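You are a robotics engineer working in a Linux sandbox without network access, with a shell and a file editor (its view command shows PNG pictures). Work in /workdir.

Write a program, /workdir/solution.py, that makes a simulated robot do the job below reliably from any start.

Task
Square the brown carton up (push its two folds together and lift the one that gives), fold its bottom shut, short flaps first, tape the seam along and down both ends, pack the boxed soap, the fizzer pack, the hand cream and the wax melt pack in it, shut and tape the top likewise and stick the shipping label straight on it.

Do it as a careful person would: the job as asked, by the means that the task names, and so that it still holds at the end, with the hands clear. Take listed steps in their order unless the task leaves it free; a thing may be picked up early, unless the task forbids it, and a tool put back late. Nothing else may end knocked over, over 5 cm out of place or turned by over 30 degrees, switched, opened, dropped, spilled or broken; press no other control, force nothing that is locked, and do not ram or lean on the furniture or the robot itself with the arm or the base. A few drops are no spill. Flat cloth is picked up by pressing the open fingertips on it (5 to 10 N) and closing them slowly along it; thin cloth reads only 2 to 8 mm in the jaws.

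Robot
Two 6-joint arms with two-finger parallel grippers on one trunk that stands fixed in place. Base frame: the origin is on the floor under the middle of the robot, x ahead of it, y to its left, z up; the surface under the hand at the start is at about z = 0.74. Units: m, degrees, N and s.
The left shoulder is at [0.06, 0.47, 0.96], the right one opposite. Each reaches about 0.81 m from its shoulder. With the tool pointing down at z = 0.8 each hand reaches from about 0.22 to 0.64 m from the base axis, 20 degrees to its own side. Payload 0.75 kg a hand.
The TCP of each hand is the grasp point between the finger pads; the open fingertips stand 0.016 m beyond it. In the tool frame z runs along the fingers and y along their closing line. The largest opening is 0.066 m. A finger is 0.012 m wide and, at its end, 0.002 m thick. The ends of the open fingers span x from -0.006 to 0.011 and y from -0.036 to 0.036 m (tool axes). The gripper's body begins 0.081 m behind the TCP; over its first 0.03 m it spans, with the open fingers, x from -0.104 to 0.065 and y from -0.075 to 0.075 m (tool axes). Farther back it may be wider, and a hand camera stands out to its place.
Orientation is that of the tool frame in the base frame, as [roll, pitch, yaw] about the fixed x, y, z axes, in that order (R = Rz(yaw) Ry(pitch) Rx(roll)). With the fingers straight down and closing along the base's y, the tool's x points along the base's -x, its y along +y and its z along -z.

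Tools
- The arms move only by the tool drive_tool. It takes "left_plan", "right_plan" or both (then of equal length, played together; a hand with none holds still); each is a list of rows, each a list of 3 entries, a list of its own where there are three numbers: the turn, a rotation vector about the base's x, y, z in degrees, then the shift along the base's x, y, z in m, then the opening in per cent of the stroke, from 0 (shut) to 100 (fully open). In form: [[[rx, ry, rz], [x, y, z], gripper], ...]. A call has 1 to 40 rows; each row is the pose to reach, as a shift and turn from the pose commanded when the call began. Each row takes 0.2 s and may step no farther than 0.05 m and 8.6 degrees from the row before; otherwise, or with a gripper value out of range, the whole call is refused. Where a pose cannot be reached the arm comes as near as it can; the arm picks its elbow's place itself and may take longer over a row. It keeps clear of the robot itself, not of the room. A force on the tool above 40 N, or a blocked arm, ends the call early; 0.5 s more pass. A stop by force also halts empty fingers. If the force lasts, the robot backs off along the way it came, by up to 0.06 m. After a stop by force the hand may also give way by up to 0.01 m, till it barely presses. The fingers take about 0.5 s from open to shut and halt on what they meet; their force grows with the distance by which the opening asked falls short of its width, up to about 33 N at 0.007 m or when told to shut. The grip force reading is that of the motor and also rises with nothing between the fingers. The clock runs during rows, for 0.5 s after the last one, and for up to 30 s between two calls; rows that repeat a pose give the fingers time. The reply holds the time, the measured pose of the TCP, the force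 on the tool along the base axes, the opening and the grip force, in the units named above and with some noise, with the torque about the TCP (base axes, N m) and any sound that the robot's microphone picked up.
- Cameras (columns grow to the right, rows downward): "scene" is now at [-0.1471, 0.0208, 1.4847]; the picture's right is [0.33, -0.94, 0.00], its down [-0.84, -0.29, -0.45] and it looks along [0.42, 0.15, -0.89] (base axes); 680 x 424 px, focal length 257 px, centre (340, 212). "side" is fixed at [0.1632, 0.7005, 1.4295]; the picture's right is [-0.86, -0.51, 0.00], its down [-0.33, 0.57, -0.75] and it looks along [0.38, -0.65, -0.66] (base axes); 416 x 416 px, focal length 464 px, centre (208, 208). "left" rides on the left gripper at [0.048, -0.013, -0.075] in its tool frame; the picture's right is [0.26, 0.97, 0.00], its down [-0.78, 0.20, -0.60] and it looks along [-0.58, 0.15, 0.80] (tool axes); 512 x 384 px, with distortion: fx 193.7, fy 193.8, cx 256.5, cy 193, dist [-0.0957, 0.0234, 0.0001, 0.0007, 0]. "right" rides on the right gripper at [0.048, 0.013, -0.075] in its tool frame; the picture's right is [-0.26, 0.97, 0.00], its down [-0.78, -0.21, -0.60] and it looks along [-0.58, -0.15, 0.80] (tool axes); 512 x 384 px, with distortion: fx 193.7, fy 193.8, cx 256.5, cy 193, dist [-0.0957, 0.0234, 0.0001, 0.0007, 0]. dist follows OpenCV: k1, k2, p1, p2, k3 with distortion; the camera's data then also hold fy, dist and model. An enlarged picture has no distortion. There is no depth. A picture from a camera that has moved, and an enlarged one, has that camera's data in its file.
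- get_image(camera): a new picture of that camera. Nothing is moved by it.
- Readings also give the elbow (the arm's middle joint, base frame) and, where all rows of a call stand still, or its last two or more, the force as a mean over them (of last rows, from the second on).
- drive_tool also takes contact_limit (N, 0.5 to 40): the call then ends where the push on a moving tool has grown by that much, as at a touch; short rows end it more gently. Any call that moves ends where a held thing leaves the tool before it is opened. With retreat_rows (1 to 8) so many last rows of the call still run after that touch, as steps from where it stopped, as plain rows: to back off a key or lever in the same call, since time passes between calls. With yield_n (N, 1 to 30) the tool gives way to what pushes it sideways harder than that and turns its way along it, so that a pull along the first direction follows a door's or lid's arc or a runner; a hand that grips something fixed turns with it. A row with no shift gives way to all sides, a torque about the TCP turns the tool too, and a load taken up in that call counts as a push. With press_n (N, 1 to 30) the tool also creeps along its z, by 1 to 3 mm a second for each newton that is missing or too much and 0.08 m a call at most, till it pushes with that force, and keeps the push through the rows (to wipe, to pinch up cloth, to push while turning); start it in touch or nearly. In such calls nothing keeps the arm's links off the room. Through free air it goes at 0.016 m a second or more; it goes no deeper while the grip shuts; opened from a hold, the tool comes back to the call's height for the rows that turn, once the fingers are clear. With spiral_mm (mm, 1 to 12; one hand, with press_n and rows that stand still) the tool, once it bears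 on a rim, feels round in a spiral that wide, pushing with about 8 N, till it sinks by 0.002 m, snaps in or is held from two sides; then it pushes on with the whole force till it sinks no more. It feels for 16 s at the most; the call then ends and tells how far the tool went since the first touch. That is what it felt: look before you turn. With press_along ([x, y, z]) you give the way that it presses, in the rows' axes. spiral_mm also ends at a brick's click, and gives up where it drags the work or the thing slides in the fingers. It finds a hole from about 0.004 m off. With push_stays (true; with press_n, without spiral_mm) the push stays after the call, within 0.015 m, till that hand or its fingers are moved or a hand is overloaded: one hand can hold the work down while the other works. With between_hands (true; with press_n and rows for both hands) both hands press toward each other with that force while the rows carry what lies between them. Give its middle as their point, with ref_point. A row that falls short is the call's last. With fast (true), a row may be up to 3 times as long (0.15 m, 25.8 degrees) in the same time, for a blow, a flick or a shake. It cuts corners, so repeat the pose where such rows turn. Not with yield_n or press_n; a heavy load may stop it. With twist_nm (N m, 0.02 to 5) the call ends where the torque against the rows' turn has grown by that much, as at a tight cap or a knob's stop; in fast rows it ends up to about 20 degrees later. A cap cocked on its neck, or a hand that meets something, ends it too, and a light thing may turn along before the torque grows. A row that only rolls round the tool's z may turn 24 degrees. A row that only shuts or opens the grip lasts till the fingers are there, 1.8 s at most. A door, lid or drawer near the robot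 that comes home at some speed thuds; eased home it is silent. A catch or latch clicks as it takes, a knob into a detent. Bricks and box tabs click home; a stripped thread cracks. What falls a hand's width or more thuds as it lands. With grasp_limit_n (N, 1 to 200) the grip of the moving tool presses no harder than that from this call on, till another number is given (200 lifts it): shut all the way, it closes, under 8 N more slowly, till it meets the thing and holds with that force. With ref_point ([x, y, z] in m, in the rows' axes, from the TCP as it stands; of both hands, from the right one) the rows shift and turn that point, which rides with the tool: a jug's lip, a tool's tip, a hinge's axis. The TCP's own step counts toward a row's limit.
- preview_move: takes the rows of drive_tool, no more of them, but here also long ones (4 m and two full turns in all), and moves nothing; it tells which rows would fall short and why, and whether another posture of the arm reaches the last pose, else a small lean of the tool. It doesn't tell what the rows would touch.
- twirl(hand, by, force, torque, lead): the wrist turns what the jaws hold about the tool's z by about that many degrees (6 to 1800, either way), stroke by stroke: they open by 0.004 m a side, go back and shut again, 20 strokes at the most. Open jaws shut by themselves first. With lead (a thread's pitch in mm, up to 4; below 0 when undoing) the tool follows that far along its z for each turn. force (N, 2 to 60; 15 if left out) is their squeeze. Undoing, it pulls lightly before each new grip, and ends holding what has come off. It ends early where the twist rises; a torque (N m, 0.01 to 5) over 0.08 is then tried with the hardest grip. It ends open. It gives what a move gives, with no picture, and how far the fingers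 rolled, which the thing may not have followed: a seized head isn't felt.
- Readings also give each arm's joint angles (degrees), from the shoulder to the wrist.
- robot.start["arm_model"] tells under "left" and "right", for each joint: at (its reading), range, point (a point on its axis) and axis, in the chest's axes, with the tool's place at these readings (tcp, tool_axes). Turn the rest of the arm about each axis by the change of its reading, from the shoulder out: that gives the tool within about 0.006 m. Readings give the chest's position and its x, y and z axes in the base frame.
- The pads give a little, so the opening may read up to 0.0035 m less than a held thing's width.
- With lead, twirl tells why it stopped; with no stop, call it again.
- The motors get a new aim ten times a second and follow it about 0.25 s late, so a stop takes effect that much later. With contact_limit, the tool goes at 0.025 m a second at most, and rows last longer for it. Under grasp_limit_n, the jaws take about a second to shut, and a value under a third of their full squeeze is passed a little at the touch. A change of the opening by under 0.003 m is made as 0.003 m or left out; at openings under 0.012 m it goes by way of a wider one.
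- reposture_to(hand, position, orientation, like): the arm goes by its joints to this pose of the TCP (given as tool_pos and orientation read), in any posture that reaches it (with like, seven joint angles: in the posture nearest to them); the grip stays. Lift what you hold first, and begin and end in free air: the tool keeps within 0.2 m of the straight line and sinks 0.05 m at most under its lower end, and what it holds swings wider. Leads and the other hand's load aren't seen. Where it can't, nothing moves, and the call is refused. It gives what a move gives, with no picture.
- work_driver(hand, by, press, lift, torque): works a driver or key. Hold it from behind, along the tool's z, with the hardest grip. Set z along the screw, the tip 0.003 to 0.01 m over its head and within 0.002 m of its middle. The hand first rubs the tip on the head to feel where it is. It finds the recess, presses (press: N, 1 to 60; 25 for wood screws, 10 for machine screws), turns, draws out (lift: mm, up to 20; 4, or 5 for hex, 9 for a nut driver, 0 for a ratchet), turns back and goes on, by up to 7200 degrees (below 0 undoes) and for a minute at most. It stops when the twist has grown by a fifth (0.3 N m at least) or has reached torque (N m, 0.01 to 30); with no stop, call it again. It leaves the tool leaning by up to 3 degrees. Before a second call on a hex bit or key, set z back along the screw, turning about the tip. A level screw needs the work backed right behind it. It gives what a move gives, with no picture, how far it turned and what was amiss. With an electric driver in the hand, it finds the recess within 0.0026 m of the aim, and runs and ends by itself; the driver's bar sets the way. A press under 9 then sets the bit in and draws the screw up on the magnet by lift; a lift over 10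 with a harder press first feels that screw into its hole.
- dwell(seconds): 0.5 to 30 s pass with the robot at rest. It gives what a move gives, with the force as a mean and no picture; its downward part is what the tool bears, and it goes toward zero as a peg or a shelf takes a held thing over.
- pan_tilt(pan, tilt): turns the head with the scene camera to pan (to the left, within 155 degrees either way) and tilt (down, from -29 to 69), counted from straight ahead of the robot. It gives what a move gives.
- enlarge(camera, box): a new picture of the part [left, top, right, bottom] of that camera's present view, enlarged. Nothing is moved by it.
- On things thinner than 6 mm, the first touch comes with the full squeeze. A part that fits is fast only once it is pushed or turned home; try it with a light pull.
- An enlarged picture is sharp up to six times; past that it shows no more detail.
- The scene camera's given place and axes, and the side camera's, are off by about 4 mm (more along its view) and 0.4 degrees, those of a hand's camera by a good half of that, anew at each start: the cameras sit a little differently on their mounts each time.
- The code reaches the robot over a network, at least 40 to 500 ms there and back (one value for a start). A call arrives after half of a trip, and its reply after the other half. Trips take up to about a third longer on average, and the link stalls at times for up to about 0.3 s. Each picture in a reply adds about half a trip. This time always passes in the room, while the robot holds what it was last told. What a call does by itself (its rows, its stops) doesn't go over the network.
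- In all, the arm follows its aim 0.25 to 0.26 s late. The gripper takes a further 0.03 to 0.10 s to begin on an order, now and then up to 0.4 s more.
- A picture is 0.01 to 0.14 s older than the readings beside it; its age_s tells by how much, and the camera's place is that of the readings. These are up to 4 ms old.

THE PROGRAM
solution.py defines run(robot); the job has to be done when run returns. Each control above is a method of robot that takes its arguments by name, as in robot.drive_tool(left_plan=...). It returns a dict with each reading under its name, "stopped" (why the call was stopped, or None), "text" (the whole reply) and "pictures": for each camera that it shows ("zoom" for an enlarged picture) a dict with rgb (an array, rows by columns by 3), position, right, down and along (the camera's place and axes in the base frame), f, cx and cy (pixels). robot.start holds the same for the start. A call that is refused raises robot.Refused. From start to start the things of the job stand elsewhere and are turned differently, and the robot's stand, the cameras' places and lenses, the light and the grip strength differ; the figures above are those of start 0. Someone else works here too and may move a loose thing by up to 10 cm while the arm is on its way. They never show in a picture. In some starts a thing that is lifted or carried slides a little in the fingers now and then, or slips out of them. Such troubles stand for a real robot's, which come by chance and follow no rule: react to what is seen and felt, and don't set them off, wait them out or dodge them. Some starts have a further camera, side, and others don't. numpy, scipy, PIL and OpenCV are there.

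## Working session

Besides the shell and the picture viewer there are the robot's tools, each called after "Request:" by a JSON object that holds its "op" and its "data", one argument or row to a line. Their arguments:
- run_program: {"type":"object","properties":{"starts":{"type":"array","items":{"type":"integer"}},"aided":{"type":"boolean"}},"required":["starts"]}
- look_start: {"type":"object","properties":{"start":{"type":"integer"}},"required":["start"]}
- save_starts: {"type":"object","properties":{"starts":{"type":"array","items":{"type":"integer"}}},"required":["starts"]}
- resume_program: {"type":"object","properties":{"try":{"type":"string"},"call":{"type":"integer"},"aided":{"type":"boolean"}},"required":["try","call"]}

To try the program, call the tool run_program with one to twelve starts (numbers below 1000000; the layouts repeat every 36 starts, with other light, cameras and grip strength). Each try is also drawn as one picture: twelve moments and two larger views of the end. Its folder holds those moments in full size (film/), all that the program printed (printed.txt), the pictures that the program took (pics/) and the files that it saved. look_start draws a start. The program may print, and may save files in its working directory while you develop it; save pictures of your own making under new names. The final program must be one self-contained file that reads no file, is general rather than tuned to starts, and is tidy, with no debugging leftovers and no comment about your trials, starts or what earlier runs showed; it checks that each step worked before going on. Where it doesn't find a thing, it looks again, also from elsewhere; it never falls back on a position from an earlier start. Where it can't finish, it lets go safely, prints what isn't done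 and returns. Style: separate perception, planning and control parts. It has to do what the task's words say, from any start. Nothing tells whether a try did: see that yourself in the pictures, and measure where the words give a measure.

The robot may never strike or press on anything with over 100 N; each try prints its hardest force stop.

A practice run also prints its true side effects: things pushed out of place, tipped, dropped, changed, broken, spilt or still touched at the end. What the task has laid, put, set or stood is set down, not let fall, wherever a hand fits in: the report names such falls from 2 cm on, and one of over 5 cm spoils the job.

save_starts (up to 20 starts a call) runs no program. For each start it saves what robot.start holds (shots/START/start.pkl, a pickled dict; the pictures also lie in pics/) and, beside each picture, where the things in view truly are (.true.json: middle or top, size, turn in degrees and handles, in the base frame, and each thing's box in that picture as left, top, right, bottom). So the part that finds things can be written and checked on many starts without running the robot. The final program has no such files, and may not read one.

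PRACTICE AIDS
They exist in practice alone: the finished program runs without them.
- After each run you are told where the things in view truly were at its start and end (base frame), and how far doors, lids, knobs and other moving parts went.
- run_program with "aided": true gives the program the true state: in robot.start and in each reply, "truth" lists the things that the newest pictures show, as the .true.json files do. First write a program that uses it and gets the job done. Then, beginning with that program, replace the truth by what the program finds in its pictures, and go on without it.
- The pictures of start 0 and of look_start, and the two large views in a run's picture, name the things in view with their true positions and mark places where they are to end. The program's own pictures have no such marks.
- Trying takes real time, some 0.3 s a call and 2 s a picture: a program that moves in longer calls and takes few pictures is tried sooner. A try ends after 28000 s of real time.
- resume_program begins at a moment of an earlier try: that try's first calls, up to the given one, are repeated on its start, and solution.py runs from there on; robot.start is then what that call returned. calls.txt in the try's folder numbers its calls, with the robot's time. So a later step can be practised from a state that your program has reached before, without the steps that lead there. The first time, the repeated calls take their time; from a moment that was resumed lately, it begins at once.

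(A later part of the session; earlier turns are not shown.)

```bash
cd /workdir && ls && wc -l src/*.py dev/*.py
```

```text
dev
dry.py
m.py
pics
runs
shots
solution.py
src
start0
   200 src/control.py
    96 src/finding.py
   160 src/fitting.py
   128 src/geometry.py
   409 src/job.py
   310 src/planning.py
   242 src/routes.py
   211 src/things.py
   206 src/vision.py
   222 src/worker.py
    24 dev/an1.py
    27 dev/an2.py
    33 dev/an3.py
    51 dev/an4.py
    25 dev/an5.py
    14 dev/an6.py
    16 dev/cloud.py
    11 dev/give.py
    80 dev/h.py
    33 dev/lay.py
   105 dev/lib.py
    87 dev/lib0.py
    27 dev/mklay.py
    24 dev/off.py
     5 dev/ov.py
    19 dev/ov3.py
    35 dev/pick_views.py
   159 dev/st.py
    25 dev/survey.py
    14 dev/t1.py
    14 dev/t2.py
    15 dev/t3.py
    13 dev/t4.py
     7 dev/truth.py
    22 dev/vis.py
    70 dev/x.py
  3139 total
```

```bash
cd /workdir && cat runs/068_start11/dev.log | tail -60; ls runs/068_start11; cat dev/h.py
```

```text
[0] == 0 look round
[44]   fit [0.33] (0.418,0.001,0.746 y95.3) sh2 fl[0, 0, 0, 0]
[44]  seek carton (0.418,0.001,0.746 y95.3) sh2 fl[0, 0, 0, 0] | true [0.413, 0.078, 0.742] y-84.0 t0
[45]   fit [0.98 0.17] (0.636,-0.200,0.769 y-101.6)
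[45]  seek gun (0.636,-0.200,0.769 y-101.6) | true 
[46]   fit [0.94] (0.382,-0.273,0.815 y-13.2)
[46]  seek label (0.382,-0.273,0.815 y-13.2) | true [ 0.361 -0.267  0.815] y-103.0 t0
[47]   fit [0.86] (0.681,0.189,0.763 y-59.6)
[47]  seek boxed soap (0.681,0.189,0.763 y-59.6) | true [0.683 0.194 0.763] y121.0 t0
[48]   fit [0.91] (0.628,0.278,0.767 y-60.3)
[48]  seek fizzer pack (0.628,0.278,0.767 y-60.3) | true [0.63  0.283 0.767] y121.0 t0
[49]   fit [0.99 0.21 0.2 ] (0.609,0.150,0.764 y-59.7)
[49]  seek hand cream (0.609,0.150,0.764 y-59.7) | true [0.612 0.154 0.764] y121.0 t0
[50]   fit [0.95] (0.558,0.241,0.761 y-60.0)
[50]  seek wax melt pack (0.558,0.241,0.761 y-60.0) | true [0.56  0.245 0.761] y121.0 t0
[51] SAVED s1
[51] == 1 square the carton up
[51]   plan square the carton up 15 (0.330,0.035,0.746 y83.0) sh2 fl[0, 0, 0, 0]
[56]   fit [0.32 0.32] (0.418,0.001,0.746 y95.3) sh2 fl[0, 0, 0, 0]
[56]  track carton 0 (0.418,0.001,0.746 y95.3) sh2 fl[0, 0, 0, 0] | true [0.413, 0.078, 0.742] y-84.0 t0 lew=2 riw=2
[59]   fit [0.32 0.06] (0.363,0.030,0.746 y94.7) sh2 fl[0, 0, 0, 0]
[59]  seek carton (0.363,0.030,0.746 y94.7) sh2 fl[0, 0, 0, 0] | true [0.358, 0.107, 0.742] y-85.0 t0 lew=2 riw=2
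[64]   fit [0.3 0.3] (0.364,0.030,0.746 y94.5) sh2 fl[0, 0, 0, 0]
[64]  track carton 1 (0.364,0.030,0.746 y94.5) sh2 fl[0, 0, 0, 0] | true [0.358, 0.107, 0.742] y-85.0 t0 lew=2 riw=2
[67]   fit [0.3  0.29] (0.335,0.035,0.746 y84.4) sh2 fl[0, 0, 0, 0]
[67]  seek carton (0.335,0.035,0.746 y84.4) sh2 fl[0, 0, 0, 0] | true [0.343, 0.111, 0.742] y-95.0 t0 lew=2 riw=2
[67]   transit left 2 2
[68]   transit right 2 3
[72]   fit [0.29 0.29] (0.336,0.035,0.746 y84.4) sh2 fl[0, 0, 0, 0]
[72]  track carton 0 (0.336,0.035,0.746 y84.4) sh2 fl[0, 0, 0, 0] | true [0.343, 0.111, 0.742] y-95.0 t0 lew=2 riw=2
[89] drive_tool ['stopped in row 2 (left hand): the force on the tool passed its limit at 40 N (the readings are from after the stop); the commanded pose is n']
[89] FAILED Traceback (most recent call last):
  File "/workdir/src/job.py", line 83, in open_carton
    self.move_both([opening(flat, floors, *row) for row in stage], step=0.005, hold=2)
    ~~~~~~~~~~~~~~^^^^^^^^^^^^^^^^^^^^^^^^^^^^^^^^^^^^^^^^^^^^^^^^^^^^^^^^^^^^^^^^^^^^
  File "/workdir/src/worker.py", line 185, in move_both
    self.ensure(self.arms.move(**route_of(rows), **options))
    ~~~~~~~~~~~^^^^^^^^^^^^^^^^^^^^^^^^^^^^^^^^^^^^^^^^^^^^^
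  File "/workdir/src/worker.py", line 161, in ensure
    raise Failure("a move ended early: " + (self.arms.reply["stopped"] or "out of reach"))
geometry.Failure: a move ended early: stopped in row 2 (left hand): the force on the tool passed its limit at 40 N (the readings are from after the stop); the commanded pose is now the measured one

[89] SAVED failed
calls.txt
dev.log
failed.pkl
film
film.png
pics
printed.txt
s1.pkl
solution.py
"""dev harness: counts calls, keeps the truth, saves the job between steps"""
import sys,os,pickle,io,time,json
sys.path.insert(0,'/workdir/src'); sys.path.insert(0,'/workdir/dev')
import numpy as np
np.set_printoptions(precision=3, suppress=True, linewidth=200)
import worker,finding,fitting,planning
from worker import *
class Tap:
    def __init__(s,robot,n=0): s.r=robot; s.n=n; s.start=robot.start; s.Refused=robot.Refused; s.truth={}; s.fresh={}; s.note(robot.start); s.log=open('dev.log','a')
    def note(s,r):
        s.fresh={t['name']:t for t in r.get('truth') or []}; s.truth.update(s.fresh)
    def say(s,*a): print(f'[{s.n}]',*a,file=s.log,flush=True)
    def __getattr__(s,k):
        if k.startswith('__'): raise AttributeError(k)
        def f(**kw):
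            s.n+=1; r=getattr(s.r,k)(**kw); s.note(r)
            if k not in('enlarge','get_image'):
                odd=[l[:140] for l in r['text'].split('\n') if l and not l.startswith(('clock','left_','right_','chest','head','left joints','right joints','stops so far'))]
                if odd: s.say(k,odd)
            return r
        return f
class P(pickle.Pickler):
    def persistent_id(s,o): return 'robot' if isinstance(o,Tap) else None
def save(job,name):
    with open(name+'.pkl','wb') as f: P(f).dump((job,job.robot.n))
    job.robot.say('SAVED',name)
def load(path,tap):
    u=pickle.Unpickler(open(path,'rb')); u.persistent_load=lambda _:tap; job,n=u.load()
    if tap is not None:
        tap.n=n
        if 'left_tool_pos' in tap.start: job.arms.reply=tap.start
    return job
def fmt(t): return f'({t.place[0]:.3f},{t.place[1]:.3f},{t.place[2]:.3f} y{t.yaw:.1f})'+(f' sh{t.shear:.0f} fl{t.flaps[1].round().astype(int).tolist()}' if isinstance(t,Carton) else '') if isinstance(t,Thing) else str(t)
def true_state(tap,name):
    T=tap.fresh
    if name=='carton':
        o=[f"{T['brown carton']['centre']} y{T['brown carton']['yaw']} t{T['brown carton']['tilt']}"] if 'brown carton' in T else []
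        return ' '.join(o+sorted(''.join(w[:1] if i else w[:2] for i,w in enumerate(n.split()[2:]))+f"={t['now']:.0f}" for n,t in T.items() if 'now' in t and abs(t['now'])>.5 and 'back wall' not in n))
    t=T.get({'gun':'red tape gun','label':'shipping label'}.get(name,name))
    if not t: return ''
    c=np.array(t['centre'])+(rot_z(t['yaw'])@np.array([.037,.009,0]) if name=='gun' else 0)
    return f"{c} y{t['yaw']} t{t['tilt']}"
def instrument(tap):
    bf=finding.best_fit
    def best_fit(fits,least):
        r=bf(fits,least); tap.say('  fit',np.round(sorted([f[1] for f in fits])[::-1][:3],2),fmt(r)); return r
    ch=worker.checked
    def checked(plan,what,*a):
        o=plan[0]; tap.say('  plan',what,round(plan[1]*1000),fmt(o) if isinstance(o,Thing) else ''); return ch(plan,what,*a)
    pt=planning.plan_transit
    def plan_transit(hand,*a):
        r=pt(hand,*a)
        if r[1]<0 or len(r[0])>1: tap.say('  transit',hand,len(r[0]),round(r[1]*1000))
        return r
    for m in list(sys.modules.values()):
        if getattr(m,'__file__','') and '/workdir/src' in str(m.__file__):
            for k,v in(('best_fit',best_fit),('checked',checked),('plan_transit',plan_transit)):
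                if hasattr(m,k): setattr(m,k,v)
    tr=Worker.track
    def track(s,name,*h):
        r=tr(s,name,*h); tap.say(' track',name,f'{r*1000:.0f}',fmt(s.things[name]),'| true',true_state(tap,name)); return r
    Worker.track=track
    sk=Worker.seek
    def seek(s,name,*a):
        r=sk(s,name,*a); tap.say(' seek',name,fmt(r),'| true',true_state(tap,name)); return r
    Worker.seek=seek
import traceback
def drive(robot,folder=None,first=0,last=99):
    """run steps first..last-1; with folder, resume from its state after step first-1"""
    import job as J
    tap=Tap(robot); instrument(tap)
    job=load(f'/workdir/runs/{folder}/s{first}.pkl',tap) if folder else J.Job(tap)
    if folder and 'left_tool_pos' not in tap.start: job.wait(.5)
    for i,(name,step) in list(enumerate(job.steps()))[first:last]:
        tap.say('==',i,name)
        try: step()
        except Exception as e:
            print('FAILED',i,name,repr(e),'call',tap.n); tap.say('FAILED',traceback.format_exc(limit=-3)); save(job,'failed'); return
        save(job,f's{i+1}')
    print('done',tap.n)
```

```bash
cd /workdir && cat src/geometry.py src/control.py
```

```text
import copy

import numpy as np
from scipy.spatial.transform import Rotation

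# ======================================================================
# Geometry and kinematics
# ======================================================================

X, Y, Z = np.eye(3)
HANDS = ("left", "right")
SIDE = {"left": 1, "right": -1}
JOINT_LOW = np.array([-175.0, -104.0, 2.0, -175.0, -105.0, -175.0])
JOINT_HIGH = np.array([175.0, 70.0, 178.0, 175.0, 126.0, 175.0])
UPPER_ARM = np.array([0.06, 0.0, 0.3])
FOREARM = 0.3
WRIST_TO_TCP = 0.2


class Failure(Exception):
    """A step of the job cannot be carried out."""


def unit(v):
    v = np.asarray(v, float)
    return v / np.linalg.norm(v)


def norm(v):
    return float(np.linalg.norm(v))


def sind(a):
    return np.sin(np.radians(a))


def cosd(a):
    return np.cos(np.radians(a))


def wrap(angle, period=360.0):
    return (angle + period / 2) % period - period / 2


def heading(v):
    return float(np.degrees(np.arctan2(v[1], v[0])))


def rot_z(a):
    c, s = cosd(a), sind(a)
    return np.array([[c, -s, 0], [s, c, 0], [0, 0, 1.0]])


def rot_y(a):
    c, s = cosd(a), sind(a)
    return np.array([[c, 0, s], [0, 1.0, 0], [-s, 0, c]])


def turn(axis, angle=1.0):
    """Rotation by the rotation vector axis * angle, in degrees."""
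    return Rotation.from_rotvec(np.radians(np.asarray(axis, float) * angle)).as_matrix()


def rotvec(R):
    return np.degrees(Rotation.from_matrix(R).as_rotvec())


def frame_zx(z, x):
    """Tool axes with the fingers along z and the camera on the side of x."""
    z = unit(z)
    x = unit(x - z * (x @ z))
    return np.column_stack([x, np.cross(z, x), z])


def shoulder(hand):
    return np.array([0.06, 0.47 * SIDE[hand], 0.96])


def arm_chain(hand, q):
    """Tool position and axes, and a point and the direction of each joint axis."""
    s = -SIDE[hand]
    upper = rot_z(s * q[0]) @ rot_y(q[1])
    elbow = shoulder(hand) + upper @ UPPER_ARM
    fore = upper @ rot_y(q[2])
    wrist = elbow + fore[:, 2] * FOREARM
    hand_axes = fore @ rot_z(s * q[3]) @ rot_y(q[4])
    R = hand_axes @ rot_z(s * q[5])
    points = np.array([shoulder(hand), shoulder(hand), elbow, wrist, wrist, wrist])
    axes = np.array([s * Z, upper[:, 1], upper[:, 1], s * fore[:, 2], hand_axes[:, 1], s * R[:, 2]])
    return wrist + R[:, 2] * WRIST_TO_TCP, R, points, axes


def forward(hand, q):
    return arm_chain(hand, q)[:2]


def jacobian(hand, q, point=None):
    """Shift (m) of a point on the tool and its turn (rad) for a radian of each joint."""
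    p, _, points, axes = arm_chain(hand, q)
    return np.vstack([np.cross(axes, (p if point is None else point) - points).T, axes.T])


def postures(hand, p, R):
    """The joint angles that reach a pose: one set for each bend of the wrist, or none."""
    s = -SIDE[hand]
    w = p - R[:, 2] * WRIST_TO_TCP - shoulder(hand)
    a, b, d = norm(UPPER_ARM), FOREARM, norm(w)
    if not 0.05 < d < a + b - 1e-4:
        return []
    waist = heading(w)
    lean = np.degrees(np.arctan2(np.hypot(w[0], w[1]), w[2]))
    q2 = lean - np.degrees(np.arccos((a * a + d * d - b * b) / (2 * a * d)) + np.arctan2(UPPER_ARM[0], UPPER_ARM[2]))
    q3 = lean + np.degrees(np.arccos((b * b + d * d - a * a) / (2 * b * d))) - q2
    M = (rot_z(waist) @ rot_y(q2 + q3)).T @ R
    bend = np.degrees(np.arccos(np.clip(M[2, 2], -1, 1)))
    return [np.array([s * waist, q2, q3, s * heading(k * M[:, 2]), k * bend, s * heading(k * M[2] * [-1, 1, 0])])
            for k in (1, -1)]


def joint_margin(q):
    return float(min((q - JOINT_LOW).min(), (JOINT_HIGH - q).min()))


def nearest_posture(hand, p, R, like):
    options = postures(hand, p, R)
    if not options:
        raise Failure(f"the {hand} hand cannot reach {np.round(p, 3)}")
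    return min(options, key=lambda q: np.abs(q - like).sum())
from geometry import *

# ======================================================================
# Control: soft arms with friction
# ======================================================================

DEADBAND = np.array([0.17, 0.62, 0.40, 0.06, 0.10, 0.18])  # degrees a joint trails its command
SAG = np.array([0.0, 2.5, 1.2, 0.0, 0.0, 0.0])  # degrees for each metre of the hand's lever
HAND_MASS_CENTRE = np.array([-0.01, 0.0, -0.10])
GIVE = np.array([0.76, 0.30, 0.25, 0.9, 0.4, 2.7])  # degrees a joint yields to a N m
NO_PUSH = np.zeros(3)
STRAIGHT_WRIST = 15.0


class Arms:
    """Moves the hands along true poses, allowing for zero errors, sag and friction of the joints."""

    def __init__(self, robot):
        self.robot = robot
        self.reply = robot.start
        self.zero = {h: np.zeros(6) for h in HANDS}
        self.grip = {h: 100.0 for h in HANDS}
        self.load = {h: (0.0, np.zeros(3)) for h in HANDS}
        self.point = {h: np.zeros(3) for h in HANDS}  # where the hand pushes, in tool axes
        self.aim, self.sent, self.lean, self.trim, self.push = {}, {}, {}, {}, {}
        for h in HANDS:
            self.adopt(h, sagging=True)

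    # ---- readings

    def read_pose(self, hand):
        axes = Rotation.from_euler("xyz", self.reply[hand + "_orientation"], degrees=True).as_matrix()
        return np.array(self.reply[hand + "_tool_pos"]), axes

    def read_joints(self, hand):
        q = np.delete(self.reply[hand + "_joint angles"], 2)
        options = postures(hand, *self.read_pose(hand))
        best = min(options, key=lambda o: np.abs(o - q).sum(), default=q)
        return best if np.abs(best - q).max() < 1 else q

    def joints(self, hand):
        return self.read_joints(hand) + self.zero[hand]

    def pose(self, hand):
        return forward(hand, self.joints(hand))

    def aimed(self, hand):
        return forward(hand, self.aim[hand])

    def width(self, hand):
        return self.reply[hand + "_grip_width"]

    def force(self, hand):
        return np.array(self.reply[hand + "_force"])

    # ---- commands

    def sag(self, hand, q):
        p, R = forward(hand, q)
        weight, centre = self.load[hand]
        return (SAG * jacobian(hand, q, p + R @ HAND_MASS_CENTRE)[2]
                + GIVE * weight * jacobian(hand, q, p + R @ centre)[2])

    def adopt(self, hand, sagging=False):
        """Take the measured pose for the commanded one."""
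        q = self.read_joints(hand)
        self.aim[hand] = q + self.zero[hand]
        self.sent[hand] = q + self.sag(hand, q) if sagging else q
        self.lean[hand] = np.zeros(6)
        self.trim[hand] = np.zeros(6)
        self.push[hand] = np.zeros(3)

    def command_rows(self, hand, path):
        """For each step of a path: joints to command, grip, joints aimed at, side of the friction, push."""
        rows = [(self.sent[hand], self.grip[hand], self.aim[hand], self.lean[hand], self.push[hand])]
        for q, grip, push in path:
            lean = np.clip(rows[-1][3] + (q - rows[-1][2]) / 0.05, -1, 1)
            p, R = forward(hand, q)
            give = GIVE * (push @ jacobian(hand, q, p + R @ self.point[hand])[:3])
            allowance = self.sag(hand, q) + DEADBAND * lean + self.trim[hand] + give
            rows.append((q - self.zero[hand] + allowance, grip, q, lean, push))
        return rows

    @staticmethod
    def smoothed(rows):
        """Split rows that step too far, or change the allowance for friction and load too fast."""
        out = {h: [] for h in rows}
        for i in range(1, len(next(iter(rows.values())))):
            parts = 1
            for h in rows:
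                a, b = rows[h][i - 1], rows[h][i]
                (p0, R0), (p1, R1) = forward(h, a[0]), forward(h, b[0])
                parts = max(parts, norm(p1 - p0) / 0.045, norm(rotvec(R1 @ R0.T)) / 8,
                            np.abs(b[0] - b[2] - a[0] + a[2]).max() / 0.65)
            parts = int(np.ceil(parts))
            for h in rows:
                a, b = rows[h][i - 1], rows[h][i]
                out[h] += [(a[0] + t * (b[0] - a[0]), b[1], a[2] + t * (b[2] - a[2]), b[3], b[4])
                           for t in np.arange(1, parts + 1) / parts]
        return out

    def play(self, paths, hold=1, **options):
        """Run paths {hand: [(joints, grip, push)]} together; False if the robot ended them early."""
        count = max(len(path) for path in paths.values()) + hold
        rows = self.smoothed({h: self.command_rows(h, path + path[-1:] * (count - len(path)))
                              for h, path in paths.items()})
        for first in range(0, len(next(iter(rows.values()))), 40):
            plans = {}
            for h in rows:
                p0, R0 = forward(h, self.sent[h])
                poses = [(*forward(h, row[0]), row[1]) for row in rows[h][first:first + 40]]
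                plans[h + "_plan"] = [[rotvec(R @ R0.T).tolist(), (p - p0).tolist(), float(grip)] for p, R, grip in poses]
            self.reply = self.robot.drive_tool(**plans, **options)
            for h in rows:
                self.sent[h], self.grip[h], self.aim[h], self.lean[h], self.push[h] = rows[h][first:first + 40][-1]
            if self.reply["stopped"] or "out of reach" in self.reply["text"]:
                for h in rows:
                    self.adopt(h)
                return False
        return True

    def line_paths(self, routes, step, swing):
        """Joint paths along straight lines through routes {hand: [(position, axes, grip, push)]}; None keeps a value."""
        now = {h: (*self.aimed(h), self.grip[h], self.push[h]) for h in routes}
        paths = {h: [] for h in routes}
        for i in range(max(len(route) for route in routes.values())):
            goal = {}
            for h, route in routes.items():
                given = tuple(route[min(i, len(route) - 1)]) + (None, None, None)
                goal[h] = [now[h][k] if given[k] is None else given[k] for k in range(4)]
            turns = {h: rotvec(goal[h][1] @ now[h][1].T) for h in routes}
            count = max(max(norm(goal[h][0] - now[h][0]) / step, norm(turns[h]) / swing) for h in routes)
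            count = max(1, int(np.ceil(count - 1e-6)))
            for h in routes:
                for part in np.arange(1, count + 1) / count:
                    like = paths[h][-1][0] if paths[h] else self.aim[h]
                    p, push = (now[h][k] + part * (goal[h][k] - now[h][k]) for k in (0, 3))
                    paths[h].append((nearest_posture(h, p, turn(turns[h], part) @ now[h][1], like), goal[h][2], push))
            now = goal
        return paths

    def move(self, step=0.03, swing=6.0, hold=1, left=None, right=None, **options):
        routes = {h: route for h, route in zip(HANDS, (left, right)) if route is not None}
        return self.play(self.line_paths(routes, step, swing), hold, **options)

    def joint_path(self, hand, start, end, grip):
        samples = [start + t * (end - start) for t in np.linspace(0, 1, 120)]
        poses = [forward(hand, q) for q in samples]
        path, last = [], 0
        for i in range(1, len(samples) - 1):
            (p0, R0), (p1, R1) = poses[last], poses[i + 1]
            if norm(p1 - p0) > 0.03 or np.trace(R1 @ R0.T) < 1 + 2 * cosd(6) or np.abs(samples[i + 1] - samples[last]).max() > 10:
                path.append((samples[i], grip, NO_PUSH))
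                last = i
        return path + [(end, grip, NO_PUSH)]

    def bend_over(self, hand, q):
        """Take the wrist through its straight position, which rows cannot follow, to the joint angles q."""
        row = self.command_rows(hand, [(q, self.grip[hand], NO_PUSH)])[-1]
        p, R = forward(hand, row[0])
        self.reply = self.robot.reposture_to(hand=hand, position=p.tolist(), like=np.insert(row[0], 2, 0).tolist(),
                                             orientation=Rotation.from_matrix(R).as_euler("xyz", degrees=True).tolist())
        self.sent[hand], self.grip[hand], self.aim[hand], self.lean[hand], self.push[hand] = row

    def travel(self, left=None, right=None, hold=1, bend=1):
        """Move by the joints through routes of poses (position, axes[, grip]) or of joint angles."""
        paths = {}
        for h, route in zip(HANDS, (left, right)):
            if route is None:
                continue
            q, grip, paths[h] = self.aim[h], self.grip[h], []
            for goal in route:
                if isinstance(goal, np.ndarray):
                    end = goal
                else:
                    end = nearest_posture(h, goal[0], goal[1], np.array([0, 0, 0, 0, 900.0 * bend, 0]))
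                    grip = goal[2] if len(goal) > 2 else grip
                paths[h] += self.joint_path(h, q, end, grip)
                q = end
        for h, path in paths.items():
            straight = [i for i, step in enumerate(path[:-1]) if abs(step[0][4]) < STRAIGHT_WRIST]
            if straight:
                if straight[0] > 0 and not self.play({h: path[:straight[0]]}, 0):
                    return False
                self.bend_over(h, path[straight[-1] + 1][0])
                paths[h] = path[straight[-1] + 1:]
        return self.play(paths, hold)

    def settle(self, *hands, tolerance=0.001, tries=4):
        """In free air, trim the commands until the hands stand where they were sent."""
        for _ in range(tries):
            off = [h for h in hands if norm(self.pose(h)[0] - self.aimed(h)[0]) > tolerance]
            if not off:
                break
            for h in off:
                error = self.aim[h] - self.joints(h)
                error[np.abs(error) < 0.06] = 0
                self.trim[h] = self.trim[h] + np.clip(error, -1.5, 1.5)
                self.lean[h] = np.where(error != 0, np.sign(error), self.lean[h])
            self.play({h: [(self.aim[h], self.grip[h], NO_PUSH)] for h in off})
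```

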